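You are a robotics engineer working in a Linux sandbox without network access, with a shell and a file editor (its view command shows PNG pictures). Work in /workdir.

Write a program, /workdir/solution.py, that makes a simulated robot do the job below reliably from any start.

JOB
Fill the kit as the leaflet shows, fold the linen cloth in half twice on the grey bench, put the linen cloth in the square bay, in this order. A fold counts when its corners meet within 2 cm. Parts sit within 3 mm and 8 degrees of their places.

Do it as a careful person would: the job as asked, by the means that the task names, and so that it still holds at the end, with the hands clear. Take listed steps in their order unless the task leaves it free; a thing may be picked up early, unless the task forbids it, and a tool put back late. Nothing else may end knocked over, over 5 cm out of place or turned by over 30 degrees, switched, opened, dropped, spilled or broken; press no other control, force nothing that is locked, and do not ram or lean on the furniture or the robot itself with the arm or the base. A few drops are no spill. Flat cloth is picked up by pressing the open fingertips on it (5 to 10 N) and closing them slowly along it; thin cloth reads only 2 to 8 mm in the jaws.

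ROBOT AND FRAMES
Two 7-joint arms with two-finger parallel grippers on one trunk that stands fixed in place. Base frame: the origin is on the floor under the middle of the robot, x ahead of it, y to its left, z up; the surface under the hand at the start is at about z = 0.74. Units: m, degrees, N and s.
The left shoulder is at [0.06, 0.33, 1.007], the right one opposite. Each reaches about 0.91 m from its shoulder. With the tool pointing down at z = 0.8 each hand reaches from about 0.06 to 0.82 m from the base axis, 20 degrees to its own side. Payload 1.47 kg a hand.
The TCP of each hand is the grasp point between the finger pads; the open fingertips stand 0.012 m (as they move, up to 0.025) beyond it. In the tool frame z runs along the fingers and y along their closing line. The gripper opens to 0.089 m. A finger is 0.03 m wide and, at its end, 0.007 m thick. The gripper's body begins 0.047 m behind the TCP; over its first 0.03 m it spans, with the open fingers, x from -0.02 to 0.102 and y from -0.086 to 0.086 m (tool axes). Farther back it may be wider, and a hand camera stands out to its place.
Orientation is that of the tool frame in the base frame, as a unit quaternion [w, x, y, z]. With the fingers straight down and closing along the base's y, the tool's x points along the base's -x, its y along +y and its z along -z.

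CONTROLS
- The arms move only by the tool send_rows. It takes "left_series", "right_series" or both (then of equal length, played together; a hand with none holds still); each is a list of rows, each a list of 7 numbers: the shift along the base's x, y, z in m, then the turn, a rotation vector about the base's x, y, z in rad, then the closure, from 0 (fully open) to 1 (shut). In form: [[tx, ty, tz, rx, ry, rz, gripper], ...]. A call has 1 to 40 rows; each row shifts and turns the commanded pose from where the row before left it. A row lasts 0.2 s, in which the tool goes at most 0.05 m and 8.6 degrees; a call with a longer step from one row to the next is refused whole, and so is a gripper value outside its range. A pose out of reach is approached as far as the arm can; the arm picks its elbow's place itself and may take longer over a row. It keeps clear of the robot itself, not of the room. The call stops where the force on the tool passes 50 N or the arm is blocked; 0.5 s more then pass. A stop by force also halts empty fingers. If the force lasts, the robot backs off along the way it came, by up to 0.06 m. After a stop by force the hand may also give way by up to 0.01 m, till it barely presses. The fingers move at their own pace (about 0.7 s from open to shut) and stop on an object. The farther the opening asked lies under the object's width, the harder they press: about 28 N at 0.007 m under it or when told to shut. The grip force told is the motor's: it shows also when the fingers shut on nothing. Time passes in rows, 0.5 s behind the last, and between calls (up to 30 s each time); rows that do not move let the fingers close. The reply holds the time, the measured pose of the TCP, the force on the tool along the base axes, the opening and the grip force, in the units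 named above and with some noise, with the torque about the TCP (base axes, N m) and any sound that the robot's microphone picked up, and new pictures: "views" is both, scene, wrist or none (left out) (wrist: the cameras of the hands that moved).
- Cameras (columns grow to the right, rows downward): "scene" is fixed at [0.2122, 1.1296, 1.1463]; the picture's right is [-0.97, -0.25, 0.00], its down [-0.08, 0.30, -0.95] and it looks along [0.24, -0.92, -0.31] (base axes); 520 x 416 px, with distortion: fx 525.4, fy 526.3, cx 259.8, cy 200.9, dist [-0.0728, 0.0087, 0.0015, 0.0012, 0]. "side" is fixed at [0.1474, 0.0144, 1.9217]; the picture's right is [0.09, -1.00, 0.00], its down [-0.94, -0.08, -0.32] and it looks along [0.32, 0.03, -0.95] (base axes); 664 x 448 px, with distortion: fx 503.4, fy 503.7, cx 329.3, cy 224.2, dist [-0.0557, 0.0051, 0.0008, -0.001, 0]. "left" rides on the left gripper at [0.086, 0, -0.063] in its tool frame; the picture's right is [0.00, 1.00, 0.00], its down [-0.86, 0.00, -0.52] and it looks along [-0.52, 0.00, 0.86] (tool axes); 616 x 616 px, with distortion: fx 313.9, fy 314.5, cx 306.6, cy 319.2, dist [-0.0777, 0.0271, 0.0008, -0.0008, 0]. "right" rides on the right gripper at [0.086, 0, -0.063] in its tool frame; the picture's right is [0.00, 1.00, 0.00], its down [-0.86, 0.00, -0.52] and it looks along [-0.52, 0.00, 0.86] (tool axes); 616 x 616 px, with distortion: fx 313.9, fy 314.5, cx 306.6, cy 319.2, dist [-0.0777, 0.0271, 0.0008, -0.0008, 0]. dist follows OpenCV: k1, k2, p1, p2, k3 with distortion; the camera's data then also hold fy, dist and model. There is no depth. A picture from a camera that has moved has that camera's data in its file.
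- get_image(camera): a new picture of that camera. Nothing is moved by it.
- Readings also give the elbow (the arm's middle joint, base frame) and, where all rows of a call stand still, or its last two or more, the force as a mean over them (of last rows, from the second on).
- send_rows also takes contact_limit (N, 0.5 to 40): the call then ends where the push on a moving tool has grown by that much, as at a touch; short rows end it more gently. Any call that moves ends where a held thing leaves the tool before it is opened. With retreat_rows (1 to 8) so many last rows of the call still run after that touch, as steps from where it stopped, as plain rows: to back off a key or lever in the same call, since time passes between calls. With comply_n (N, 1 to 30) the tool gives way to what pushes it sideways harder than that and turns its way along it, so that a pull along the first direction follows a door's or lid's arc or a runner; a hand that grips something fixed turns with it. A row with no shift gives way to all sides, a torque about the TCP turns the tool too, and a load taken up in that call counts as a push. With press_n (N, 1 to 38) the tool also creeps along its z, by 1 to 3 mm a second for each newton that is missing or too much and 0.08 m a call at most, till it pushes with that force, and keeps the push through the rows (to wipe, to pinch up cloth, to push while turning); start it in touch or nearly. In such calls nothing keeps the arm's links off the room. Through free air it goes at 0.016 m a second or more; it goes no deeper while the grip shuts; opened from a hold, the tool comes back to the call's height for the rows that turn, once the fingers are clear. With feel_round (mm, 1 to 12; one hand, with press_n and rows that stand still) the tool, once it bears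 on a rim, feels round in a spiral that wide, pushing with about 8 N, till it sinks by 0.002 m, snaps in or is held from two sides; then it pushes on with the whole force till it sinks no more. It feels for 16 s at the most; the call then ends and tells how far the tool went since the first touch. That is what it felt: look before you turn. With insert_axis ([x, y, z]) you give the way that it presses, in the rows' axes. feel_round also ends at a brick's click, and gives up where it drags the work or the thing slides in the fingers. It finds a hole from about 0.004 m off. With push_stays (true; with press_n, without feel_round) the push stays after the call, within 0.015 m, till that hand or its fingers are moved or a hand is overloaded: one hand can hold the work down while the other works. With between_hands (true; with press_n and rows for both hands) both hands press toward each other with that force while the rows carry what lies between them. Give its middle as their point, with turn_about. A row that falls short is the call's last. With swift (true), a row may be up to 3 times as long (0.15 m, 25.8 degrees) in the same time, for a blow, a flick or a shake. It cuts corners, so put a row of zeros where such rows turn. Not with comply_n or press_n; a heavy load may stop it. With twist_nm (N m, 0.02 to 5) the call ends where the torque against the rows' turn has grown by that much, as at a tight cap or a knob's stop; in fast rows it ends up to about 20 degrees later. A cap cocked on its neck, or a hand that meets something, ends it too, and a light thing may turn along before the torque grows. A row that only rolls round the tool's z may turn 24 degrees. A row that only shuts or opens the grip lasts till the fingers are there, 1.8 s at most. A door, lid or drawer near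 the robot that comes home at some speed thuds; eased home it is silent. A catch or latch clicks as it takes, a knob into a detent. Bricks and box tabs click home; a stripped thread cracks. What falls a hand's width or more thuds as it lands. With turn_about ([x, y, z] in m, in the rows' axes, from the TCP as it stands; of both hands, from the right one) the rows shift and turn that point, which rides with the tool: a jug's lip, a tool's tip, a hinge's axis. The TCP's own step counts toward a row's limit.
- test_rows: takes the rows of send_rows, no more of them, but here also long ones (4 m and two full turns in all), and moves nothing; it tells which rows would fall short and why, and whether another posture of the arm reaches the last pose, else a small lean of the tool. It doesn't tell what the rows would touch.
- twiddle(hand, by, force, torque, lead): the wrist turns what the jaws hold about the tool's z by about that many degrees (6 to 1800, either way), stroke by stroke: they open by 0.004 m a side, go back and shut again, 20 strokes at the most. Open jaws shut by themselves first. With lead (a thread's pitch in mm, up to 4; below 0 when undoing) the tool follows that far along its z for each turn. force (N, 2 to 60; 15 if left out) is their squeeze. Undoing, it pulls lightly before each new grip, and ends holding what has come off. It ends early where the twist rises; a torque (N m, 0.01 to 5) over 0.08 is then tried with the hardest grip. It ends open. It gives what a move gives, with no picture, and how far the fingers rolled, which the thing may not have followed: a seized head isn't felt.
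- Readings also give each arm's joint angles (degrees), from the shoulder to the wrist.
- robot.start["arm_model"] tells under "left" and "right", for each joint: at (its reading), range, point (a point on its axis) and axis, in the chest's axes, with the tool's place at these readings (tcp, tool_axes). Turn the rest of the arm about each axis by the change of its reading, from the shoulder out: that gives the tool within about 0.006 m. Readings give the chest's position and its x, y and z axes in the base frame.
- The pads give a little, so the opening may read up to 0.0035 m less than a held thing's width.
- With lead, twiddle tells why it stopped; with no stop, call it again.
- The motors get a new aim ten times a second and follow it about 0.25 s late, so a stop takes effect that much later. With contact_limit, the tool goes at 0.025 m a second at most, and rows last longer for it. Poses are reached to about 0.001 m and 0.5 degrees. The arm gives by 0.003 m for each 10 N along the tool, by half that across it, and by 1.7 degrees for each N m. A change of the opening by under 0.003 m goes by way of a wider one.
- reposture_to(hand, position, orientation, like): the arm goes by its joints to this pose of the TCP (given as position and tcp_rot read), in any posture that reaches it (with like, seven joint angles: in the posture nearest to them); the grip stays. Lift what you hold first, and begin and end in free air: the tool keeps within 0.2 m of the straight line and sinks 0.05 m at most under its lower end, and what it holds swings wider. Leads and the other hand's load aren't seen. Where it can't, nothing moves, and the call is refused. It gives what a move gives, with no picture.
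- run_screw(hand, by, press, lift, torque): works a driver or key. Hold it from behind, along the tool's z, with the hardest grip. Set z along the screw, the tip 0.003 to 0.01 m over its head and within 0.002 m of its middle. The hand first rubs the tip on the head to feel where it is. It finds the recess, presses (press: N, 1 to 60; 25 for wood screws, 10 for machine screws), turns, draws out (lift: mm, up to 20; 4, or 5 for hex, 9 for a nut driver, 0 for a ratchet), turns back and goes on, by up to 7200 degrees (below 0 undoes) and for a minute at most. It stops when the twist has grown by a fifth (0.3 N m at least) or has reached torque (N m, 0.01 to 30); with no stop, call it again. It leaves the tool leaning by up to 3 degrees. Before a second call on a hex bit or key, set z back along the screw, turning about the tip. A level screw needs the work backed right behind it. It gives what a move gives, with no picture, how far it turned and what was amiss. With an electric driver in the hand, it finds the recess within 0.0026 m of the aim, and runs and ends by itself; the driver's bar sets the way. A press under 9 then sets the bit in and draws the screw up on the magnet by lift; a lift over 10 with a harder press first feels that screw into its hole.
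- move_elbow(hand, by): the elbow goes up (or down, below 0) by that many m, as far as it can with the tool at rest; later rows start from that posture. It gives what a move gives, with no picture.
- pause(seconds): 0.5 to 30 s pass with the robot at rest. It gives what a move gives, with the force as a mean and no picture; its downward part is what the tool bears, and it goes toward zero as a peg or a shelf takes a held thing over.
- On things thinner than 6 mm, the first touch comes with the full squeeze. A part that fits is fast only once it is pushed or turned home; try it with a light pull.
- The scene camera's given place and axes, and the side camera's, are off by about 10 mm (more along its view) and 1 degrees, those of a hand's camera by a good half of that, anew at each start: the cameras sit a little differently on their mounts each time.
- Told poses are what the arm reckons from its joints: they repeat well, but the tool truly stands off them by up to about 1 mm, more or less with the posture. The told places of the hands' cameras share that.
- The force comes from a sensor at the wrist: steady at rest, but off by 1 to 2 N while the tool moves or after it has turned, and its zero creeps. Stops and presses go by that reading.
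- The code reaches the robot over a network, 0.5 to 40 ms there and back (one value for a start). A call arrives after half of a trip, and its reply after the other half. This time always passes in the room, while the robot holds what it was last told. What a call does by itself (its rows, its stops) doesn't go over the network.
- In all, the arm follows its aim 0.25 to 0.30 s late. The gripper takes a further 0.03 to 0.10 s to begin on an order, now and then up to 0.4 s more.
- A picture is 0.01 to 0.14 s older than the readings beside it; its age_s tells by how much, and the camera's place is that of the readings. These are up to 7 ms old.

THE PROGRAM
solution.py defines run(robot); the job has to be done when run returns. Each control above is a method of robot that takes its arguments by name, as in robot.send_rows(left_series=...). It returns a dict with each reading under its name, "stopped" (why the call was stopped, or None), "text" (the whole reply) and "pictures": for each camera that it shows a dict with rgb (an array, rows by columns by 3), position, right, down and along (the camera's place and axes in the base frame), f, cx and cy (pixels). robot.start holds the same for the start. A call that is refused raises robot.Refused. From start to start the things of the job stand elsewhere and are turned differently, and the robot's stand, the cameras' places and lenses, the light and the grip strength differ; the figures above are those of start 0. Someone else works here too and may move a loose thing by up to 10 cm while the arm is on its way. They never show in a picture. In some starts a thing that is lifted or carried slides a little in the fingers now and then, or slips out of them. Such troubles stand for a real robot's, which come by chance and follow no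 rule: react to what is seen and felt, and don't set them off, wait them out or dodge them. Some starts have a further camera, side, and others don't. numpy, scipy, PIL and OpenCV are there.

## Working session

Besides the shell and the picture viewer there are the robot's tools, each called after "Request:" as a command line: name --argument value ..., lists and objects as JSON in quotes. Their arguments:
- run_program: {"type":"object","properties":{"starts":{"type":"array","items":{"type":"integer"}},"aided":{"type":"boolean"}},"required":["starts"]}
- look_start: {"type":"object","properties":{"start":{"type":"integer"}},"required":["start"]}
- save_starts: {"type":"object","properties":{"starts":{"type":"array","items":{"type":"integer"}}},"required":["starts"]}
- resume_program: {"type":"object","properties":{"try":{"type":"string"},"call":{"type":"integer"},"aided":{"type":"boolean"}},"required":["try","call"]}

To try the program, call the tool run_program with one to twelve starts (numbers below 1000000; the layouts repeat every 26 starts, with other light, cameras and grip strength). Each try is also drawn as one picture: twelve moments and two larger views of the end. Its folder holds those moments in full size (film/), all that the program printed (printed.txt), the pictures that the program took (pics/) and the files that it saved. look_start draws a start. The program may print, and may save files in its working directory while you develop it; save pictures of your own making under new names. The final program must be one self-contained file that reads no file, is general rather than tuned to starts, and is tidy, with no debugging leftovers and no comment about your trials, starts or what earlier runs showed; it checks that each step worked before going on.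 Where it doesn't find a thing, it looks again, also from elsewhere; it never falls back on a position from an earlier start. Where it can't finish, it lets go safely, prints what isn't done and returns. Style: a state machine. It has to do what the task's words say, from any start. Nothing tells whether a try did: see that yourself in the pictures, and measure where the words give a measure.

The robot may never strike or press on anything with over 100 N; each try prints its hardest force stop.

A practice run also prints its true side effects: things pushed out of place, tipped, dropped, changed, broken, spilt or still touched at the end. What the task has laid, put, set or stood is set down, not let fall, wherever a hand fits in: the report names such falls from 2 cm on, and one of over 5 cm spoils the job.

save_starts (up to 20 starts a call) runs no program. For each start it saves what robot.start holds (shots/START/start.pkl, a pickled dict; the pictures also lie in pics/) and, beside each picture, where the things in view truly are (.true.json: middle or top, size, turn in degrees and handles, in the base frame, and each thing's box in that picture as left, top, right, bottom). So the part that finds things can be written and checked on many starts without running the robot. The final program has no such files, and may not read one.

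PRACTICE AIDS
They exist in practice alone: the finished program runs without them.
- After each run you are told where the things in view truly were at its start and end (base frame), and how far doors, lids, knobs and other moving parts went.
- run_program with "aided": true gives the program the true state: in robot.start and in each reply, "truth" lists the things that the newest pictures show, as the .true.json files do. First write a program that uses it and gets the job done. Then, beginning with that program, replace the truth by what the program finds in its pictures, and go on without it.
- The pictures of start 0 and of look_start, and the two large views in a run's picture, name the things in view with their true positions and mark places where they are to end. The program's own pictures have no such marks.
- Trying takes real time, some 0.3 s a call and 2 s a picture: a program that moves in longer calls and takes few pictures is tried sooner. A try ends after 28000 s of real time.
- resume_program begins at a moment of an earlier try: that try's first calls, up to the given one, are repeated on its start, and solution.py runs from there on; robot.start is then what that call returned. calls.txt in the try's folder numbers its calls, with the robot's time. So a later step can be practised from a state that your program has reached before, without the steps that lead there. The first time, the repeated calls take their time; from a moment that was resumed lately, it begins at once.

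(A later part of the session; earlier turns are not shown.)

```bash
cd /workdir && cat src/i_folder.py
```

```text
# --------------------------------------------------------------------------
# Handling the cloth
# --------------------------------------------------------------------------

HOLD_OPENING = 0.001
PINCH_FORCE = 7.0
EDGE_INSET = 0.012
HOVER = 0.08
LOOK_Z = 1.06
FREE_Z = 0.92
TRUNK_FRONT = 0.2
LEFT_STANDBY = (0.36, 0.2)
ATTITUDES = np.array(list(itertools.product((0, 180), range(-60, 61, 15), (0, 15, 30, 42, -15))))
CLOTH_AREAS = ((0.05, -0.38), (0.2, -0.3), (0.2, -0.5), (-0.05, -0.5), (-0.05, -0.28))
DOWNWARD = [0.0, 0.0, -1.0]

# Places to lay the cloth: how far from the bench's front and from the board, and what speaks against them.
BENCH_PLACES = ((0.022, 0.025, 0.0), (0.07, 0.025, 0.5), (0.12, 0.025, 1.0), (0.008, 0.01, 2.0))
STRIP_PLACES = ((0.07, 0.015, 0.0), (0.1, 0.015, 0.3), (0.125, 0.015, 0.6), (0.05, 0.008, 1.5))

# A corner that has been pinched stays curled, which makes the open cloth look sheared by this much.
CURL = 0.004

# The strip is propped on the rim of the bay, so that a finger can get under its end.
OVERHANG = 0.011
PROP_RISE = vec(0.0, -0.012, 0.038)
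PROPPED_LENGTH = 0.261
PROP_FOOT = -0.245

# The path of the lower pad's edge under that end: how far it is past the bay's wall and over the rim, and the opening.
BITE_PATH = ((-0.028, -0.0085, 0.034), (-0.004, -0.0085, 0.034), (-0.004, 0.0, 0.03), (0.004, 0.009, 0.005), (0.005, 0.01, 0.0))

# The packet is carried by an arch of this length; the rear pad's way into the bay: how far short of its end, how high.
ARCH_LENGTH = 0.055
BAY_PATH = ((0.12, 0.038), (0.03, 0.03), (0.012, 0.014), (0.0, 0.008))
BAY_END = (0.0, BAY_MIDDLE[1] + 0.027, FLOOR_Z)


def parked(hand, kit):
    """Where a hand waits out of the other's way."""
    place = vec(0.36, 0.5) if hand.side == "left" else kit.at(-0.03, -0.42, 0.0)[:2]
    return Way(vec(place, LOOK_Z), tool_frame(-180.0))


def holds_cloth(hand):
    return hand.closure > 0.98 and max(0.0006, 0.0003 + FULL_OPENING * (1.0 - hand.closure)) < hand.opening < 0.02


def nip_offset(frame):
    """From the TCP to the lowest edge of the shut fingertips."""
    return frame @ vec(-0.015 * np.clip(frame[2, 0] / 0.17, -1.0, 1.0), 0.0, TIP_BEYOND_TCP)


def slanted(hand, point, inward, tilt):
    """The frame in which the fingers close along inward, and point that way by the tilt."""
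    upright = min((tool_frame(bearing(inward) + side) for side in (90.0, -90.0)), key=lambda frame: abs(hand.roll(point, frame)))
    return turn(np.cross(inward, UP), tilt) @ upright


def nip_way(point, frame, **options):
    return Way(point - nip_offset(frame), frame, **options)


def pad_way(point, frame, side, opening, **options):
    """The waypoint that puts the edge of the pad on one side at a point."""
    pad = nip_offset(frame) + frame @ vec(0.0, np.sign(frame[:, 1] @ side) * opening / 2, tip_beyond(opening) - TIP_BEYOND_TCP)
    return Way(point - pad, frame, closure_for(opening), **options)


def pinning(point, level, opening, onward, rise, **options):
    """The waypoint that tilts a level frame so that one pad's edge is at a point, and the other lies onward and higher by the rise."""
    frame = turn(np.cross(onward, UP), min(np.degrees(rise / (opening + 0.007)), 7.5)) @ level
    return pad_way(point, frame, -onward, opening, **options)


@dataclass
class Pinch:
    """Where a hand takes the cloth, and the way in which the ridge between its pads should run."""
    hand: Hand
    point: np.ndarray
    ridge: float
    opening: float
    flap: float = 0.0  # length of the cloth that it takes up ahead of the nip
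    skim: float = 0.0  # how high the fingers pass over that flap once it is laid
    slack: float = 0.0  # by how much the ridge may run askew
    shift: object = 0.0  # how far the hand goes along the bench from there
    retries: tuple = ()  # after a miss: shifts of the point, each with its opening


@dataclass
class Course:
    """A way to draw hanging cloth out flat: the nips' path, with the fingers' tilt toward the trailing cloth."""
    path: np.ndarray
    tilts: np.ndarray
    back: np.ndarray
    ridge: float
    middle: np.ndarray
    opening: float
    cost: float = 0.0
    left_aside: object = 0.0  # how far the left nip keeps off the path


@dataclass(eq=False)
class Stance:
    """An attitude of a hand (its flip, how far it stands askew, its lean), and its waypoints at a row of places."""
    hand: Hand
    attitude: np.ndarray
    ways: list
    cost: float
    shift: object = 0.0

    def way(self, index, lift=0.0, **options):
        return Way(self.ways[index].position + self.shift + lift * UP, self.ways[index].frame, **options)

    @cached_property
    def skeletons(self):
        return np.array([self.hand.skeleton(way.position, way.frame) for way in (self.ways[0], self.ways[-1])])


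@dataclass
class Plan:
    """For each pinch, the hand's stance at it and along the course."""
    cost: float
    pinches: list = None
    course: Course = None
    takes: list = None
    carries: list = None


def crowding(stances):
    """What speaks against the arms standing so at one time."""
    gap = min((norm(one.skeletons[:, None] - other.skeletons[:, :, None]).min()
               for one, other in itertools.combinations(stances, 2)), default=1.0)
    return np.inf if gap < 0.12 else 3.0 * ramp(gap, 0.18, 0.12)


def trailing_path(length, run):
    """The path by which cloth that hangs this long is laid and dragged taut."""
    shares = np.array([1.0, 0.75, 0.5, 0.25, 0.1])
    return [(run + 0.02, length + 0.04, 40.0), *zip(run * shares, length * shares ** 0.8, 40.0 * shares)]


def combing_path(length, run):
    """Likewise for cloth that is lowered in front of the bench and drawn in over its edge."""
    return [(run, length + 0.06, 25.0), (run, 0.05, 25.0), (0.05, 0.025, 5.0)]


class Planner:
    """Finds how the hands can stand at the cloth and carry it."""

    def __init__(self, scene):
        self.scene, self.kit, self.obstacles = scene, scene.kit, scene.obstacles()

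    def has_room(self, stance, opening):
        gaps = np.array([self.scene.gaps(way.position, way.frame, opening, self.obstacles) for way in stance.ways])
        return np.all(gaps > (0.008, -0.003))

    def allows(self, hand, way):
        opening = FULL_OPENING * (1.0 - way.closure)
        gaps = np.array(self.scene.gaps(way.position, way.frame, opening, self.obstacles))
        return hand.can_take(way.position, way.frame, 0.005) and np.all(gaps > (0.008, -0.002))

    def are_apart(self, stances, opening):
        """Whether grippers that stand so keep clear of each other."""
        return all(self.scene.gaps(one.position, one.frame, opening, gripper_points(other.position, other.frame, opening))[0] > 0.015
                   for one, other in itertools.permutations([stance.way(0) for stance in stances], 2))

    def course(self, end, yaw, side, path, opening, depth, cost=0.0):
        """A course in the kit's frame; seen from the left hand toward the right one, the cloth trails left (1) or right (-1)."""
        path, back = np.array(path, float), side * heading(yaw + self.kit.yaw)
        end = self.kit.to_base(end)
        return Course(end + path[:, :2] @ np.array([back, UP]), path[:, 2], back, yaw + self.kit.yaw - 90.0,
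                      end + depth / 2 * back, opening, cost)

    def courses(self, depth, width, pinch, sides=(1, -1), yaws=(0, 12, 24, 36), places=BENCH_PLACES):
        """Ways to lay cloth of this size on the bench, each with a last stroke over the pinched flap."""
        length, finish = depth - pinch.flap, [(0.015, 0.01, 0.0), (0.0, 0.003, 0.0), (-pinch.opening, pinch.skim, 0.0)]
        for yaw, (ahead, aside, awkward), side in itertools.product(yaws, places, sides):
            half = abs(turn(UP, yaw)) @ vec(depth, width, 0.0) / 2
            middle = vec(BENCH_FRONT + ahead + half[0], BOARD_Y[0] - aside - half[1], BENCH_Z)
            end = middle + (pinch.flap - depth / 2) * side * heading(yaw)
            starts = [(trailing_path(length, length + trail), 0.5 + (0.15 - trail) / 0.04) for trail in (0.15, 0.11, 0.07)]
            if side < 0:
                to_edge = (2 * half[0] + ahead + 0.03) / heading(yaw)[0] - pinch.flap
                starts = [(combing_path(length, to_edge), 0.0), *starts[1:]]
            for start, cost in starts:
                cost += yaw / 24.0 + awkward
                course = self.course(end, yaw, side, start + finish, pinch.opening, length - pinch.flap, cost)
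                if course.path[:, 0].min() - abs(course.back[1]) * width / 2 > TRUNK_FRONT:
                    yield course

    def folding_courses(self, pinch, span):
        """Ways to lay the halves on each other on the bench, and then again with their left end on the rim."""
        for course in self.courses(CLOTH_SIDE / 2, CLOTH_SIDE, pinch, (-1,), (0,), STRIP_PLACES):
            left_nip = self.kit.from_base(course.middle)[1] + span / 2 + PROP_RISE[1]
            shift = (BAY_Y[0] + OVERHANG - EDGE_INSET - left_nip) * heading(self.kit.yaw + 90.0)
            propped = np.arange(2 * len(course.path) - 1) >= len(course.path) - 1
            yield replace(course, path=np.vstack([course.path[:-1], course.path + shift]), middle=course.middle + shift,
                          tilts=vec(course.tilts[:-1], course.tilts), left_aside=np.outer(propped, PROP_RISE))

    def stances(self, pinch, points, ridge, tilts):
        """The stances in which a hand reaches all the points, tilted as given, with its ridge running this way."""
        hand = pinch.hand
        for attitude in ATTITUDES[abs(ATTITUDES[:, 1]) <= pinch.slack]:
            flip, askew, lean = attitude
            frames = tilts @ tool_frame(ridge + flip + askew, lean)
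            ways = [nip_way(point, frame) for point, frame in zip(points, frames)]
            margin = min(hand.reach_margin(way.position, way.frame) for way in ways)
            if margin > 0.008 and all(hand.can_take(way.position, way.frame) for way in ways):
                yield Stance(hand, attitude, ways, (askew / 40.0) ** 2 + (lean / 40.0) ** 2 + ramp(margin, 0.03, 0.0))

    def takes(self, pinches):
        """The best ways for the hands to stand at their pinches at one time with their costs, a few for each way to face."""
        options = [[stance for stance in self.stances(pinch, (pinch.point, pinch.point + HOVER * UP, pinch.point + pinch.shift),
                                                      pinch.ridge, [np.eye(3)] * 3)
                    if self.has_room(stance, pinch.opening)] for pinch in pinches]
        pairings = [(sum(stance.cost for stance in stances) + crowding(stances), stances) for stances in itertools.product(*options)]
        chosen, counts = [], Counter()
        for cost, stances in sorted(pairings, key=lambda pairing: pairing[0]):
            flips = tuple(stance.attitude[0] for stance in stances)
            if cost < np.inf and counts[flips] < 15 and self.are_apart(stances, pinches[0].opening):
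                counts[flips] += 1
                chosen.append((cost, stances))
        return chosen

    def plan(self, pinches, span, courses, sag=0.0):
        """The best way to lay the cloth by pinches that are held this far apart, and at first closer by the sag."""
        def strain(take, carry):
            flipped, askew, lean = carry.attitude - take.attitude
            return np.inf if flipped else carry.cost + (askew / 25.0) ** 2 + (lean / 20.0) ** 2

        @lru_cache(maxsize=None)
        def best_carry(take, carries, opening):
            for carry in sorted(carries, key=lambda carry: strain(take, carry)):
                rolls = [take.hand.roll(stance.ways[0].position, stance.ways[0].frame) for stance in (take, carry)]
                if strain(take, carry) < best.cost and abs(rolls[1] - rolls[0]) < 170.0 and has_room(carry, opening):
                    return strain(take, carry), carry
            return np.inf, None

        choices, best, has_room = self.takes(pinches), Plan(np.inf), lru_cache(maxsize=None)(self.has_room)
        for course in sorted(courses, key=lambda course: course.cost):
            if not choices or course.cost + choices[0][0] > best.cost:
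                break
            tilts = np.array([turn(np.cross(course.back, UP), tilt) for tilt in course.tilts])
            half = span / 2 * heading(course.ridge)
            options = [tuple(self.stances(pinch, path, course.ridge, tilts))
                       for pinch, path in zip(pinches, (course.path - half + course.left_aside, course.path + half))]
            for stance in options[-1]:
                stance.shift = -sag * heading(course.ridge)
            for cost, takes in choices:
                costs, carries = zip(*(best_carry(*pair, course.opening) for pair in zip(takes, options)))
                cost += course.cost + sum(costs)
                if cost < best.cost and crowding(carries) < np.inf and self.are_apart(carries, course.opening):
                    best = Plan(cost, pinches, course, takes, carries)
        return best


class Folder:
    """The steps by which the hands open, fold and carry the cloth."""

    def __init__(self, rig, scene):
        self.rig, self.kit, self.planner = rig, scene.kit, Planner(scene)
        self.cloth, self.areas = None, itertools.cycle(CLOTH_AREAS)
        self.last_seen = self.kit.at(*next(self.areas), BENCH_Z)
        self.back, self.last_nip = heading(0.0), np.zeros(3)
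        self.doubted = self.left_missed = False
        self.empty_bay = self.view_of_bay()

    # ---- Moves

    def hands_at_work(self):
        left, right = self.rig.left, self.rig.right
        return [left, right] if self.kit.from_base(left.position)[1] < KIT_Y[1] else [right]

    def rise(self, hand, closure=None):
        hand.move(Way(vec(hand.position[:2], max(hand.position[2], FREE_Z)), closure=closure))

    def approach(self, pinches, stances):
        """Bring the fingers over their pinches; the left arm, which may reach under the right one, is never the higher."""
        for pinch, stance in zip(pinches[::-1], stances[::-1]):
            hand = pinch.hand
            self.rise(hand, closure_for(pinch.opening))
            high = hand.within_reach(stance.way(0, FREE_Z - stance.ways[0].position[2]), 0.008)
            if hand is self.rig.right:
                hand.travel(high)
            else:
                hand.travel(Way(vec(LEFT_STANDBY, LOOK_Z), tool_frame(-200.0)))
                hand.move(high)
        self.rig.together({stance.hand: [stance.way(0, HOVER)] for stance in stances})

    def withdraw_left(self):
        left, right = self.rig.left, self.rig.right
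        if left in self.hands_at_work():
            homeward = 0.04 * heading(bearing(left.shoulder - left.position))
            with suppress(Trouble):
                self.rig.together({left: [Way(left.position + 0.04 * UP + homeward)], right: [Way(right.position + 0.06 * UP)]})
            left.travel(Way(vec(LEFT_STANDBY, LOOK_Z), tool_frame(-200.0)))
< truncated lines 298-460 >
... FREE_Z - 0.04 - min(hand.position[2] for hand in hands))
        with suppress(Trouble):
            self.rig.together({hand: [Way(hand.position + lift * UP, step=0.02)] for hand in hands})
        self.withdraw_left()

    # ---- Looks

    def on_surface(self, point, thickness=0.0):
        return vec(point[:2], self.kit.surface(point) + thickness)

    def on_free_bench(self, point, margin):
        """The nearest place on the bench right of the kit that lies this far from its ends."""
        x, y, _ = self.kit.from_base(point)
        return self.kit.at(np.clip(x, BENCH_FRONT + margin / 2, 0.25), np.clip(y, BENCH_END + margin, BOARD_Y[0] - margin / 2), BENCH_Z)

    def look(self):
        """See the cloth from three sides; where it does not show, the next look goes elsewhere."""
        hand, yaws = self.rig.right, (-110.0, -180.0, -250.0)
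        self.rise(hand, 0.0)
        for _ in range(3):
            views, place, self.last_seen = [], self.on_free_bench(self.last_seen, 0.15), self.kit.at(*next(self.areas), BENCH_Z)
            for yaw in yaws if hand.roll(hand.position, hand.frame) > 0 else yaws[::-1]:
                hand.travel(hand.within_reach(viewpoint(place, 0.32, yaw, 15.0, 12.0)))
                views.append(hand.look())
            self.cloth = Cloth(views, self.kit)
            self.last_seen = self.cloth.map.middle
            if norm(self.on_free_bench(self.last_seen, 0.15) - place) < 0.09:
                return
        raise Trouble("the cloth lies at the edge of the pictures")

    @property
    def box(self):
        return self.cloth.map.box(self.back)

    def worst_corner(self):
        """If the cloth is about spread out: the gap at the corner that lies farthest off its place, that place, and the way to it."""
        cloth, box = self.cloth.map, self.box
        if cloth.area < 0.88 * CLOTH_SIDE ** 2 or max(box.depth, box.width) > CLOTH_SIDE + 0.03:
            return np.inf, None, None
        places = cloth.quadrangle(box)
        for ends, starts in (([2, 3], [1, 0]), ([1, 2], [0, 3])):
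            sides = places[ends] - places[starts]
            if ends == [2, 3] or box.width < CLOTH_SIDE - 0.015:
                places[ends] = places[starts] + unit(sides) * np.maximum(norm(sides), CLOTH_SIDE + 0.004)[:, None]
        place = max(places, key=cloth.gap)
        nearest = cloth.outline[norm(cloth.outline - place).argmin()]
        return cloth.gap(place), place, unit(unit(place - nearest) + 0.3 * unit(place - box.middle))

    def is_open(self):
        cloth, box = self.cloth.map, self.box
        return (cloth.area > 0.915 * CLOTH_SIDE ** 2 and cloth.lies_flat(box, CLOTH_SIDE, CLOTH_SIDE, 0.03, 0.89)
                and max(map(cloth.gap, cloth.quadrangle(box))) < 0.018 and self.worst_corner()[0] < 0.03)

    def skew(self):
        """How far the open cloth's shear is off, and the ends of the diagonal that is too short."""
        tips = self.cloth.map.tips(self.cloth.map.box(heading(180.0)))
        aside = (tips[2:].mean(0) - tips[:2].mean(0)) @ unit(tips[1] - tips[0]) - CURL
        return abs(aside), tips[int(aside > 0.0)::2]

    def strip(self):
        """If the cloth lies folded once with an end over the bay: its middle line, from the bay's wall to its far end."""
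        outward, spread = heading(self.kit.yaw - 90.0), self.kit.from_base(self.cloth.map.outline)[:, 1]
        if spread.max() < BOARD_Y[0] or spread.min() > PROP_FOOT - 0.1:
            return None
        part = self.cloth.map.right_of(PROP_FOOT)
        box = part.box(outward)
        if not part.lies_flat(box, box.depth, CLOTH_SIDE / 2, 0.025, 0.88):
            return None
        far, cut = part.quadrangle(box).reshape(2, 2, 3).mean(1)
        wall = far + (cut - far) * (BAY_Y[0] - self.kit.from_base(far)[1]) / ((far - cut) @ outward)
        fits = 0.0 < PROPPED_LENGTH - norm(far - wall) < 0.035 and abs(self.kit.from_base(wall)[0]) < BAY_X[1] - 0.025
        return (wall, far) if fits else None

    def is_folded_twice(self, slack, share):
        return self.cloth.map.lies_flat(self.box, CLOTH_SIDE / 2, CLOTH_SIDE / 2, slack, share)

    def view_of_bay(self):
        hand = self.rig.right
        self.rise(hand, 0.0)
        hand.travel(hand.within_reach(viewpoint(self.kit.at(*BAY_MIDDLE, FLOOR_Z), 0.25, -150.0, 10.0, 12.0)))
        return hand.look()

    def look_into_bay(self):
        self.cloth = None
        return ClothMap.of_bay(self.view_of_bay(), self.empty_bay, self.kit)

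    def is_stowed(self, packet):
        """Whether the cloth in the bay lies within it and is still folded."""
        places = self.kit.from_base(packet.outline)[:, :2]
        return np.all(abs(places - BAY_MIDDLE) < BAY_X[1] + 0.014) and np.ptp(places[:, 1]) < CLOTH_SIDE / 2 + 0.025

    # ---- Opening

    def corner_pinch(self, hand, corner, other):
        """The pinch at a corner, for lifting the edge that leads to another one."""
        edge = int(other.striped < 0.4) if corner.striped > 0.4 else int(np.argmax(corner.edges @ (other.tip - corner.tip)))
        along, across = corner.edges[edge], corner.edges[1 - edge]
        ridge = bearing(along if hand is self.rig.left else -along)
        retries = ((-0.006 * along - 0.004 * across, 0.028), (0.004 * along + 0.002 * across, 0.042))
        return Pinch(hand, self.on_surface(corner.tip + 0.017 * along + 0.014 * across), ridge, 0.035, 0.03, 0.0035, 45.0, retries=retries)

    def edge_pinches(self, least_merit):
        """Pinches at pairs of corners that may end one edge, the likeliest first; the edge that was last held counts for less."""
        pairs = [(edge_merit(*pair), pair) for pair in itertools.combinations(self.cloth.corners[:8], 2)
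                 if 0.09 < norm(pair[0].tip - pair[1].tip) < CLOTH_SIDE + 0.015]
        pairs += [(0.7 * pair[0].score * pair[1].score, pair) for pair in self.cloth.map.hems()]
        pairs = [(merit * (0.25 if norm((pair[0].tip + pair[1].tip) / 2 - self.last_nip) < 0.06 else 1.0), pair) for merit, pair in pairs]
        pairs.sort(key=lambda entry: -entry[0])
        ends = [sorted(pair, key=lambda corner: norm(corner.tip - self.rig.left.shoulder))
                for merit, pair in pairs[:3] if merit > max(least_merit, 0.6 * pairs[0][0])]
        return [[self.corner_pinch(self.rig.left, left, right), self.corner_pinch(self.rig.right, right, left)] for left, right in ends]

    def plan_opening(self, pinches):
        return self.planner.plan(pinches, 0.235, self.planner.courses(CLOTH_SIDE, CLOTH_SIDE, pinches[0]), 0.05)

    def open(self, plan):
        """Lift the cloth by two corners, part the hands until the edge between them is taut, and lay it."""
        carry = plan.carries[1]
        self.pinch(plan)
        self.lift(plan, contact_limit=20.0)
        carry.shift = 0.0
        carry.hand.move(carry.way(0, step=0.0015), contact_limit=4.0)
        carry.shift = carry.hand.position - carry.way(0).position
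        self.draw(plan)
        self.release(plan)

    def draw_near(self, pinch):
        """Slide the corner of a pinch toward the left hand."""
        self.left_missed = False
        corner = min(self.cloth.corners, key=lambda corner: norm(corner.tip - pinch.point))
        point = corner.tip + 0.035 * corner.inward
        toward = self.kit.at(BENCH_FRONT + 0.06, BOARD_Y[0] - 0.06, BENCH_Z) - vec(point[:2], BENCH_Z)
        self.slide([(self.rig.right, point, min(0.06, norm(toward)) * unit(toward))])

    def drape(self, point, ridge):
        """Lift the cloth by one point and draw it out lengthwise, so that other corners come to lie free."""
        pinch = Pinch(self.rig.right, self.on_surface(point), ridge, 0.035, 0.03, 0.0035, 60.0)
        courses = list(self.planner.courses(1.38 * CLOTH_SIDE, CLOTH_SIDE, pinch))
        plan = min((self.planner.plan([replace(pinch, ridge=ridge + flip)], 0.0, courses) for flip in (0.0, 180.0)),
                   key=lambda plan: plan.cost)
        for step in (self.pinch, self.lift, self.draw, self.release):
            step(plan)

    def drape_by_corner(self):
        """Drape the cloth by a clear-cut corner that lies far from its middle or, if it lies slim, far from its long axis."""
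        cloth, box = self.cloth, self.box
        weights = np.array([box.back * (box.depth < 2.2 * box.width), box.across * (box.width < 2.2 * box.depth)])
        corner = max(cloth.corners, key=lambda corner: corner.score * norm(weights @ (corner.tip - box.middle)) ** 2, default=None)
        if corner is None:
            self.drape(cloth.map.middle, 0.0)
        else:
            self.drape(corner.tip + 0.022 * corner.inward, bearing(corner.inward) + 90.0)

    # ---- Folding

    def flatten(self):
        """Iron the worst corner toward its place, from behind where a flap that lies on top would end."""
        gap, place, outward = self.worst_corner()
        behind = max(0.065, 2.0 * gap + 0.022)
        self.iron_on_bench(place + 0.008 * unit(self.box.middle - place) - behind * outward, outward, min(behind, 0.084), 0.0007)

    def square(self):
        """Stretch the shorter diagonal of the open cloth, by more than it lacks since it springs back."""
        skew, ends = self.skew()
        stretch = min(0.04, skew + 0.009)
        left, right = sorted(ends, key=lambda corner: norm(corner - self.rig.left.shoulder))
        self.slide([(hand, corner - 0.05 * outward, stretch / 2 * outward) for hand, corner, outward in
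                    ((self.rig.left, left, unit(left - right)), (self.rig.right, right, unit(right - left)))])

    def fold_once(self):
        """Lift the open cloth by its middle line and lay it with the near half on top."""
        box, points = self.box, []
        for end in (-1.0, 1.0):
            local = (self.cloth.map.outline - box.at(0.0, end)) @ np.array([box.back, end * box.across]).T
            back = np.median(local[(local[:, 0] > 0.05) & (abs(local[:, 1] + 0.03) < 0.015), 0]) - CLOTH_SIDE / 2
            across = np.median(local[(abs(local[:, 0] - back) < 0.02) & (local[:, 1] > -0.05), 1]) - EDGE_INSET
            points.append(box.at(0.0, end) + back * box.back + across * end * box.across)
        left, right = sorted(points, key=lambda point: norm(point - self.rig.left.shoulder))
        pinches = [Pinch(hand, point, bearing(right - left), 0.04, 0.02) for hand, point in ((self.rig.left, left), (self.rig.right, right))]
        span = norm(right - left)
        plan = self.planner.plan(pinches, span, self.planner.folding_courses(pinches[0], span))
        self.pinch(plan)
        for first, last in ((0, len(plan.course.path) // 2), (len(plan.course.path) // 2, -1)):
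            self.lift(plan, first)
            self.draw(plan, first, last)
        self.release(plan)

    def fold_twice(self):
        """Take the strip by the end that overhangs, and turn that over onto the other end like a page."""
        hand, (wall, far) = self.rig.right, self.strip()
        along, overhang = unit(far - wall), PROPPED_LENGTH - norm(far - wall)
        self.bite(vec(wall[:2], RIM_Z), along)
        start, end = hand.position + nip_offset(hand.frame), far - (0.011 + overhang / 2) * along + 0.0015 * self.back + 0.012 * UP
        first_tilt, ways = angle_between(hand.frame[:, 2], -UP), []
        for share in np.linspace(0.0, 1.0, 9)[1:]:
            cosine, sine, _ = heading(180.0 * share)
            point = start + (1.0 - cosine) / 2 * (end - start) + 0.083 * sine * UP
            ways.append(nip_way(point, slanted(hand, wall, along, first_tilt * (1.0 - share) - 20.0 * share), step=0.01))
        self.back, self.last_seen = along, far - CLOTH_SIDE / 4 * along
        hand.move(*ways, Way(rows=2))
        self.check_held(hand)
        self.slip_off(0.04)

    def smooth(self):
        """Iron the packet toward its loose corners."""
        corner = min(self.cloth.map.tips(self.box)[:2], key=lambda tip: tip[0])
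        outward = unit(corner - self.box.middle)
        self.iron_on_bench(corner - 0.06 * outward, outward, 0.052, 0.0035)

    def grip_crease(self):
        """Pin the packet behind its crease and push the crease up to an arch against the pin; gives the pin, frame and way onward."""
        hand, box, widest = self.rig.right, self.box, ARCH_LENGTH + 0.008
        point = self.cloth.map.quadrangle(box)[2:].mean(0) + ARCH_LENGTH * box.back + 0.004 * UP
        level, onward = slanted(hand, point, box.back, 0.0), -box.back
        down = pinning(point, level, widest, onward, -0.0012, step=0.005)
        if not self.planner.allows(hand, down):
            raise Trouble("the hand cannot get at the crease")
        self.reach_for(down, point)
        point += self.pin(down)
        for opening in np.linspace(widest, 0.0, 7)[1:-1]:
            hand.move(pinning(point, level, opening, onward, -0.0012, rows=3))
        hand.move(Way(pinning(point, level, 0.004, onward, -0.0012).position, closure=closure_for(HOLD_OPENING)), Way(rows=2))
        return point, level, onward

    def stroke(self, point, level, shift, force=3.0):
        """Draw the top layer along with the right hand's shut fingers."""
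        hand = self.rig.right
        hand.move(nip_way(point + 0.05 * UP, level, closure=closure_for(0.004), rows=4), nip_way(point, level, step=0.008))
        hand.move(Way(rows=12), press_n=force, insert_axis=DOWNWARD)
        hand.move(Way(hand.position + shift, step=0.002), Way(rows=2))
        self.unpin()

    def free_crease(self, point, level, onward):
        """Open the fingers with the rear one pressed down, iron the arch, and take back what the arch has drawn in of the top layer."""
        hand = self.rig.right
        point = point + self.pin(replace(pinning(point, level, 0.006, onward, -0.0012), closure=None))
        for opening in np.linspace(0.006, 0.05, 5)[1:]:
            hand.move(pinning(point, level, opening, onward, -0.0012, rows=3))
        self.unpin()
        self.iron(point - 0.02 * onward + 0.006 * UP, level, 0.055, onward, 0.0035)
        self.stroke(point - 0.04 * onward + 0.035 * np.cross(UP, onward) + 0.006 * UP, level, -0.012 * onward)

    def stow(self):
        """Draw the packet into the bay by its crease."""
        hand, end, inward = self.rig.right, self.kit.at(*BAY_END), heading(self.kit.yaw + 90.0)
        point, level, onward = self.grip_crease()
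        if not 0.003 < hand.opening < 0.018:
            self.free_crease(point + 0.003 * UP, level, onward)
            raise Trouble("the fingers did not get all layers")
        squared = turn(UP, bearing(inward) - bearing(onward)) @ level
        ways = [pinning(point + 0.05 * UP + 0.04 * onward, level, 0.006, onward, -0.0012, step=0.005),
                *(pinning(end - short * inward + height * UP, squared, 0.006, inward, -0.0012, step=0.008) for short, height in BAY_PATH)]
        hand.move(*(replace(way, closure=None) for way in ways), Way(rows=2))
        self.check_held(hand)
        self.free_crease(end + BAY_PATH[-1][1] * UP, squared, inward)
```

```bash
cd /workdir && cat src/z_job.py
```

```text
# --------------------------------------------------------------------------
# The job
# --------------------------------------------------------------------------

# For each hand: places (x, y, yaw) from which to look for the kit, and views (y on the kit, yaw) to calibrate by.
OVERLOOKS = {"left": ((0.42, 0.2, -200.0), (0.40, 0.05, -230.0), (0.45, 0.3, -160.0)),
             "right": ((0.45, 0.05, -150.0), (0.42, 0.15, -130.0), (0.45, -0.05, -170.0))}
CALIBRATION_LOOKS = {"left": ((0.15, -110.0), (0.02, -190.0), (0.16, -200.0), (0.09, -290.0)),
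                     "right": ((0.09, -50.0), (0.09, -130.0), (0.09, -210.0))}


class State(Enum):
    SIGHT_RIGHT = auto()
    SIGHT_LEFT = auto()
    NEXT_PART = auto()
    SEARCH_PARTS = auto()
    INSPECT_PART = auto()
    PICK_PART = auto()
    PUT_PART = auto()
    RECOVER_PART = auto()
    CHECK_KIT = auto()
    FIND_CLOTH = auto()
    OPEN_CLOTH = auto()
    DRAPE_CLOTH = auto()
    FLATTEN_CLOTH = auto()
    SQUARE_CLOTH = auto()
    FOLD_ONCE = auto()
    FOLD_TWICE = auto()
    SMOOTH_CLOTH = auto()
    STOW_CLOTH = auto()
    CHECK_BAY = auto()
    RECOVER_CLOTH = auto()
    GIVE_UP = auto()
    END = auto()


# For each state: how often it may be entered (for each part), and what follows trouble in it.
RULES = {
    State.SIGHT_RIGHT: (6, State.SIGHT_RIGHT),
    State.SIGHT_LEFT: (6, State.SIGHT_LEFT),
    State.NEXT_PART: (99, State.RECOVER_PART),
    State.SEARCH_PARTS: (14, State.RECOVER_PART),
    State.INSPECT_PART: (12, State.RECOVER_PART),
    State.PICK_PART: (10, State.RECOVER_PART),
    State.PUT_PART: (10, State.RECOVER_PART),
    State.RECOVER_PART: (20, State.RECOVER_PART),
    State.CHECK_KIT: (8, State.RECOVER_PART),
    State.FIND_CLOTH: (80, State.CHECK_BAY),
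    State.OPEN_CLOTH: (30, State.RECOVER_CLOTH),
    State.DRAPE_CLOTH: (15, State.RECOVER_CLOTH),
    State.FLATTEN_CLOTH: (30, State.RECOVER_CLOTH),
    State.SQUARE_CLOTH: (20, State.RECOVER_CLOTH),
    State.FOLD_ONCE: (10, State.RECOVER_CLOTH),
    State.FOLD_TWICE: (12, State.RECOVER_CLOTH),
    State.SMOOTH_CLOTH: (10, State.RECOVER_CLOTH),
    State.STOW_CLOTH: (10, State.RECOVER_CLOTH),
    State.CHECK_BAY: (15, State.RECOVER_CLOTH),
    State.RECOVER_CLOTH: (25, State.RECOVER_CLOTH),
    State.GIVE_UP: (1, State.END),
}


class Job:
    """The state machine: each state is the method of its name and returns the next state."""

    def __init__(self, robot):
        self.rig = Rig(robot)
        self.filler = self.folder = self.part = None
        self.folds = self.openings = self.draws = 0
        self.stowed, self.kit_touched = False, True
        self.visits, self.tries, self.state = Counter(), Counter(), State.SIGHT_RIGHT

    def run(self):
        while self.state is not State.END:
            self.visits[self.state, self.part] += 1
            if self.visit > RULES[self.state][0]:
                self.state = State.GIVE_UP
            try:
                self.state = getattr(self, self.state.name.lower())()
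            except Trouble as trouble:
                print(f"{self.state.name}: {trouble}")
                self.state = RULES[self.state][1]

    @property
    def visit(self):
        return self.visits[self.state, self.part]

    def sight(self, hand):
        """Find the kit with a hand's camera, and calibrate that on the empty pockets."""
        x, y, yaw = OVERLOOKS[hand.side][(self.visit - 1) % 3]
        hand.travel(Way(vec(x, y, LOOK_Z), tool_frame(yaw, 12.0)))
        views = [hand.look()]
        score, kit, _ = match_pockets(views[0], LEAFLET, (x, y), 0.3)
        if score < 0.55:
            raise Trouble("the kit does not show")
        for y, yaw in CALIBRATION_LOOKS[hand.side]:
            hand.move(hand.within_reach(viewpoint(kit.at(0.0, y, RIM_Z), 0.25, yaw, 25.0)))
            views.append(hand.look())
        kit, hand.mount_error = calibrate(views, kit.at(0.0, 0.09, 0.0))
        hand.colour_cast = colour_cast(views, kit)
        return kit

    def sight_right(self):
        self.rig.left.travel(parked(self.rig.left, None))
        kit = self.sight(self.rig.right)
        self.rig.right.travel(parked(self.rig.right, kit))
        return State.SIGHT_LEFT

    def sight_left(self):
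        self.filler = Filler(self.rig.left, Scene(self.rig, self.sight(self.rig.left)))
        return State.NEXT_PART

    def next_part(self):
        placements = self.filler.scene.placements
        self.part = next((part for part in LEAFLET if part not in self.filler.seated), None)
        if self.part is None:
            return State.CHECK_KIT
        placement = placements.get(self.part)
        if placement is None or (len(placements) < len(LEAFLET) and self.visits[State.SEARCH_PARTS, self.part] < 3):
            return State.SEARCH_PARTS
        plain = placement.tilt < 1.0 and placement.score > SURE_SCORE and not self.visits[State.PICK_PART, self.part]
        return State.PICK_PART if plain else State.INSPECT_PART

    def search_parts(self):
        self.filler.survey()
        return State.NEXT_PART

    def inspect_part(self):
        self.filler.inspect(self.part)
        return State.NEXT_PART if self.part in self.filler.seated else State.PICK_PART

    def pick_part(self):
        self.kit_touched = True
        self.filler.pick(self.part)
        return State.PUT_PART

    def put_part(self):
        self.filler.put()
        return State.NEXT_PART

    def recover_part(self):
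        filler = self.filler
        filler.rise()
        if filler.grip and not filler.holds():
            filler.grip, filler.lost_at = None, filler.hand.position
        if not filler.grip:
            return State.NEXT_PART
        if self.visits[State.PUT_PART, self.part] % 2 == 0:
            filler.target = filler.parking(self.part)
        return State.PUT_PART

    def check_kit(self):
        """Look the kit over; what is in doubt gets a close look, and that settles it."""
        if self.kit_touched:
            complete, self.kit_touched = self.filler.check_kit(), False
            if not complete:
                return State.NEXT_PART
        self.filler.go(parked(self.rig.left, self.filler.kit))
        if self.stowed:
            return State.END
        self.folder = self.folder or Folder(self.rig, self.filler.scene)
        return State.FIND_CLOTH

    def find_cloth(self):
        """See how the cloth lies, and take the last step that it is ready for and that has tries left."""
        folder = self.folder
        folder.look()
        most_gap = 0.024 if self.tries else 0.017
        most_skew = 0.005 + 0.003 * self.tries[State.SQUARE_CLOTH]
        for state, most, is_ready in ((State.SMOOTH_CLOTH, 1, self.folds == 2 and folder.is_folded_twice(0.016, 0.9)),
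                                      (State.STOW_CLOTH, 3, self.folds == 2 and folder.is_folded_twice(0.011, 0.935)),
                                      (State.FOLD_TWICE, 2, self.folds > 0 and folder.strip() is not None),
                                      (State.FLATTEN_CLOTH, 3, most_gap < folder.worst_corner()[0] < 0.06),
                                      (State.SQUARE_CLOTH, 3, folder.is_open() and folder.skew()[0] > most_skew),
                                      (State.FOLD_ONCE, 2, folder.is_open())):
            if is_ready and self.tries[state] < most:
                self.tries[state] += 1
                return state
        self.folds, self.tries = 0, Counter()
        return State.OPEN_CLOTH

    def open_cloth(self):
        """Open the cloth by its likeliest edge, or draw that nearer if the left hand does not get it; else drape the cloth.

        Every third time, only a clear edge will do."""
        options = self.folder.edge_pinches(0.3 if self.openings % 3 == 2 else 0.02)
        for pinches in () if self.folder.left_missed else options:
            plan = self.folder.plan_opening(pinches)
            if plan.course is not None:
                self.openings, self.draws = self.openings + 1, 0
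                self.folder.open(plan)
                return State.FIND_CLOTH
        if options and self.draws < 2:
            self.draws += 1
            self.folder.draw_near(options[0][0])
            return State.FIND_CLOTH
        self.openings = self.draws = 0
        return State.DRAPE_CLOTH

    def drape_cloth(self):
        self.folder.drape_by_corner()
        return State.FIND_CLOTH

    def flatten_cloth(self):
        self.folder.flatten()
        return State.FIND_CLOTH

    def square_cloth(self):
        self.folder.square()
        return State.FIND_CLOTH

    def fold_once(self):
        self.folder.fold_once()
        self.folds = 1
        return State.FIND_CLOTH

    def fold_twice(self):
        self.folder.fold_twice()
        self.folds = 2
        return State.FIND_CLOTH

    def smooth_cloth(self):
        self.folder.smooth()
        return State.FIND_CLOTH

    def stow_cloth(self):
        self.folder.stow()
        return State.CHECK_BAY

    def check_bay(self):
        packet = self.folder.look_into_bay()
        self.stowed = self.folds == 2 and self.folder.is_stowed(packet)
        if not self.stowed:
            self.folds = 0
            self.folder.drape(packet.middle, 0.0)
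            return State.FIND_CLOTH
        self.rig.right.travel(parked(self.rig.right, self.folder.kit))
        self.kit_touched = True
        return State.CHECK_KIT

    def recover_cloth(self):
        self.folder.let_go()
        return State.FIND_CLOTH

    def give_up(self):
        seated = self.filler.seated if self.filler else set()
        undone = [f"the {part.name} in its pocket" for part in LEAFLET if part not in seated]
        undone += ["the first fold", "the second fold"][self.folds:] + ["the cloth in the bay"] * (not self.stowed)
        print("Not done: " + (", ".join(undone) or "the last look at the kit"))
        if self.filler and self.filler.grip:
            self.filler.set_down()
        if self.folder and not self.stowed:
            self.folder.let_go()
        return State.END


def run(robot):
    Job(robot).run()
```

```bash
cd /workdir && sed -n 295,465p src/i_folder.py
```

```text
            with suppress(Trouble):
                self.rig.together({left: [Way(left.position + 0.04 * UP + homeward)], right: [Way(right.position + 0.06 * UP)]})
            left.travel(Way(vec(LEFT_STANDBY, LOOK_Z), tool_frame(-200.0)))
        if norm(left.position - parked(left, self.kit).position) > 0.02:
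            left.move(parked(left, self.kit))

    def check_unmoved(self, hand, point):
        """Raise if the cloth no longer lies as it did; a second doubt in a row is put down to the camera's slant."""
        try:
            moved = self.cloth.map.has_moved(ClothMap.of_bench(hand.look(), self.kit), point)
        except Trouble:
            moved = True
        self.doubted = moved and not self.doubted
        if self.doubted:
            raise Trouble("the cloth has moved")

    def check_held(self, *hands):
        if not all(holds_cloth(hand) for hand in hands):
            raise Trouble("the cloth is not in the fingers")

    def close_on(self, downs):
        """Bring hands down to waypoints, press their open fingertips on the cloth and close them slowly along it."""
        opening = FULL_OPENING * (1.0 - min(down.closure for down in downs.values()))
        self.rig.together({hand: [replace(down, position=down.position + (TIP_BEYOND_TCP - tip_beyond(opening)) * down.frame[:, 2])]
                           for hand, down in downs.items()})
        closing = [Way(rows=6), Way(closure=closure_for(HOLD_OPENING), rows=int(opening / 0.0035 + 0.01)), Way(rows=3)]
        self.rig.together({hand: closing for hand in downs}, press_n=PINCH_FORCE, insert_axis=DOWNWARD)

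    def pinch(self, plan):
        """Take the cloth with all hands of a plan; one that misses tries again nearby."""
        if plan.course is None:
            raise Trouble("the hands cannot get at the cloth")
        self.approach(plan.pinches, plan.takes)
        if self.cloth:
            self.check_unmoved(plan.pinches[-1].hand, plan.pinches[-1].point)
        self.close_on({take.hand: take.way(0, 0.005, step=0.015, closure=take.hand.closure) for take in plan.takes})
        for pinch, take in zip(plan.pinches, plan.takes):
            for shift, opening in pinch.retries:
                if not holds_cloth(pinch.hand):
                    down = replace(take, shift=shift).way(0, 0.005, step=0.005, closure=closure_for(opening))
                    pinch.hand.move(Way(pinch.hand.position + 0.02 * UP, step=0.005))
                    pinch.hand.move(replace(down, position=down.position + 0.015 * UP, rows=4))
                    self.close_on({pinch.hand: down})
        self.left_missed = len(plan.takes) > 1 and not holds_cloth(self.rig.left)

    def lift(self, plan, first=0, **options):
        """Lift what is pinched to a waypoint of the course; two hands swing round each other on the way."""
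        hands = [carry.hand for carry in plan.carries]
        self.check_held(*hands)
        self.rig.together({hand: [Way(hand.position + HOVER * UP, step=0.015)] for hand in hands})
        ends = [carry.way(first, step=0.02) for carry in plan.carries]
        halves = [hand.halfway(end) for hand, end in zip(hands, ends)]
        middle = np.mean([half.position for half in halves], 0)
        radius = (norm(hands[0].position - hands[-1].position) + norm(ends[0].position - ends[-1].position)) / 4
        arcs = {hand: [hand.within_reach(replace(half, position=middle + radius * unit(half.position - middle)), 0.003), end, Way(rows=5)]
                for hand, half, end in zip(hands, halves, ends)}
        if self.rig.together(arcs, **options):
            raise Trouble("the cloth is taut between the hands")
        self.check_held(*hands)

    def draw(self, plan, first=0, last=-1):
        """Draw the hanging cloth out along a part of the course."""
        self.back, self.last_seen, self.last_nip = plan.course.back, plan.course.middle, plan.course.path[-1]
        steps = range(len(plan.course.path))[first + 1:last]
        self.rig.together({carry.hand: [*(carry.way(index, step=0.015) for index in steps), Way(rows=2)] for carry in plan.carries})

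    def release(self, plan):
        """Open the fingers and stroke the pinched ridges down."""
        hands = [carry.hand for carry in plan.carries]
        self.rig.together({hand: [Way(closure=closure_for(plan.course.opening), rows=3), Way(rows=2)] for hand in hands})
        self.rig.together({carry.hand: [carry.way(-1, step=0.005), Way(rows=2)] for carry in plan.carries}, contact_limit=12.0)
        self.rig.together({hand: [Way(hand.position + HOVER * UP, step=0.02)] for hand in hands})
        self.withdraw_left()

    def reach_for(self, way, point):
        """Bring the right hand down to just over a waypoint, unless the cloth near a point has moved."""
        hand = self.rig.right
        self.rise(hand, way.closure)
        hand.travel(hand.within_reach(Way(way.position + 0.12 * UP, way.frame), 0.008))
        self.check_unmoved(hand, point)
        hand.move(Way(way.position + 0.02 * UP, step=0.02))

    def bite(self, wall, outward):
        """Work the right hand's lower pad under what overhangs the bay's wall, tilted as far as there is room, and shut the fingers."""
        hand = self.rig.right
        for tilt in (45.0, 40.0, 35.0, 30.0):
            ways = [pad_way(wall + past * outward + height * UP, slanted(hand, wall, outward, tilt), -outward, opening, step=0.005, rows=5)
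                    for past, height, opening in BITE_PATH]
            if all(self.planner.allows(hand, way) for way in ways):
                break
        else:
            raise Trouble("the hand cannot get at the cloth's end")
        self.reach_for(ways[0], wall + 0.1 * outward)
        hand.move(*(move for way in ways for move in (way, Way(rows=2))))
        self.check_held(hand)

    def slip_off(self, opening):
        """Raise the upper of the right hand's slanting fingers, and draw the lower one from under the cloth."""
        hand = self.rig.right
        opened = hand.position + (opening / 2 - 0.003) * np.sign(hand.frame[2, 1]) * hand.frame[:, 1]
        clear = opened - 0.035 * hand.frame[:, 2]
        hand.move(Way(opened, closure=closure_for(opening), rows=6), Way(rows=2), Way(clear, step=0.006), Way(clear + 0.05 * UP, step=0.01))

    def hover_over(self, pinches):
        """Bring the hands over their pinches in the best stances, and give these."""
        choices = self.planner.takes(pinches)
        if not choices:
            raise Trouble("the hands cannot get at the cloth")
        self.approach(pinches, choices[0][1])
        return choices[0][1]

    def pin(self, way):
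        """Bring the right hand down to a waypoint and press on; gives how much farther it went."""
        hand = self.rig.right
        hand.move(way)
        hand.move(Way(rows=8), press_n=PINCH_FORCE, insert_axis=DOWNWARD)
        return (hand.position - way.position) * UP

    def unpin(self):
        """Lift the open fingers off the cloth; the robot may take that for a loss of what it holds, and stop."""
        hand = self.rig.right
        clear = hand.position + 0.06 * UP
        with suppress(Trouble):
            hand.move(Way(hand.position + 0.015 * UP, step=0.004), Way(clear, step=0.01))
        hand.move(Way(clear, step=0.01))

    def iron(self, point, level, length, onward, rise):
        """Pin the cloth with one finger of the right hand, slide the other this far onward, and press with that one."""
        hand = self.rig.right
        hand.move(pinning(point + 0.05 * UP, level, 0.008, onward, rise, rows=4))
        point = point + self.pin(pinning(point, level, 0.008, onward, rise, step=0.008))
        for opening in np.linspace(0.008, length, 6)[1:]:
            hand.move(pinning(point, level, opening, onward, rise, rows=2))
        hand.move(pinning(point, level, length, onward, -0.001, rows=6), Way(rows=4), press_n=6.0, insert_axis=DOWNWARD)
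        self.unpin()

    def iron_on_bench(self, start, onward, length, rise):
        middle = self.on_surface(start + length / 2 * onward)
        stance, = self.hover_over([Pinch(self.rig.right, middle, bearing(onward) + 90.0, length, slack=15.0)])
        self.check_unmoved(stance.hand, middle)
        level = stance.ways[0].frame
        onward = level[:, 1] * np.sign(level[:, 1] @ onward)
        self.iron(middle - length / 2 * onward + 0.008 * UP, level, length, onward, rise)

    def slide(self, strokes):
        """Press shut fingers on the cloth and draw it along; each stroke is a hand, a point and a shift."""
        stances = self.hover_over([Pinch(hand, self.on_surface(point), bearing(shift) + 90.0, 0.004, slack=60.0, shift=shift)
                                   for hand, point, shift in strokes])
        self.rig.together({stance.hand: [stance.way(0, 0.004, step=0.015)] for stance in stances})
        self.rig.together({hand: [Way(rows=8), Way(hand.position + shift, step=0.003), Way(rows=3)] for hand, _, shift in strokes},
                          press_n=6.0, insert_axis=DOWNWARD)
        self.rig.together({hand: [Way(hand.position + HOVER * UP, step=0.02)] for hand, _, _ in strokes})
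        self.withdraw_left()

    def let_go(self):
        """Lower the cloth to the bench if it hangs, open the fingers and lift the hands clear."""
        hands = self.hands_at_work()
        middle = np.mean([hand.position for hand in hands], 0)
        if any(holds_cloth(hand) for hand in hands) and middle[2] > RIM_Z + 0.05:
            self.last_seen = self.on_free_bench(middle, 0.28)
            for shift in ((self.last_seen - middle) * (1, 1, 0), vec(-0.05, 0.0, BENCH_Z + 0.06 - middle[2])):
                with suppress(Trouble):
                    self.rig.together({hand: [hand.within_reach(Way(hand.position + shift, hand.frame, step=0.01), 0.005)]
                                       for hand in hands}, contact_limit=8.0)
        self.rig.together({hand: [Way(closure=min(hand.closure, closure_for(0.035)), rows=3), Way(rows=2)] for hand in hands})
        lift = max(0.0, FREE_Z - 0.04 - min(hand.position[2] for hand in hands))
        with suppress(Trouble):
            self.rig.together({hand: [Way(hand.position + lift * UP, step=0.02)] for hand in hands})
        self.withdraw_left()

    # ---- Looks
```

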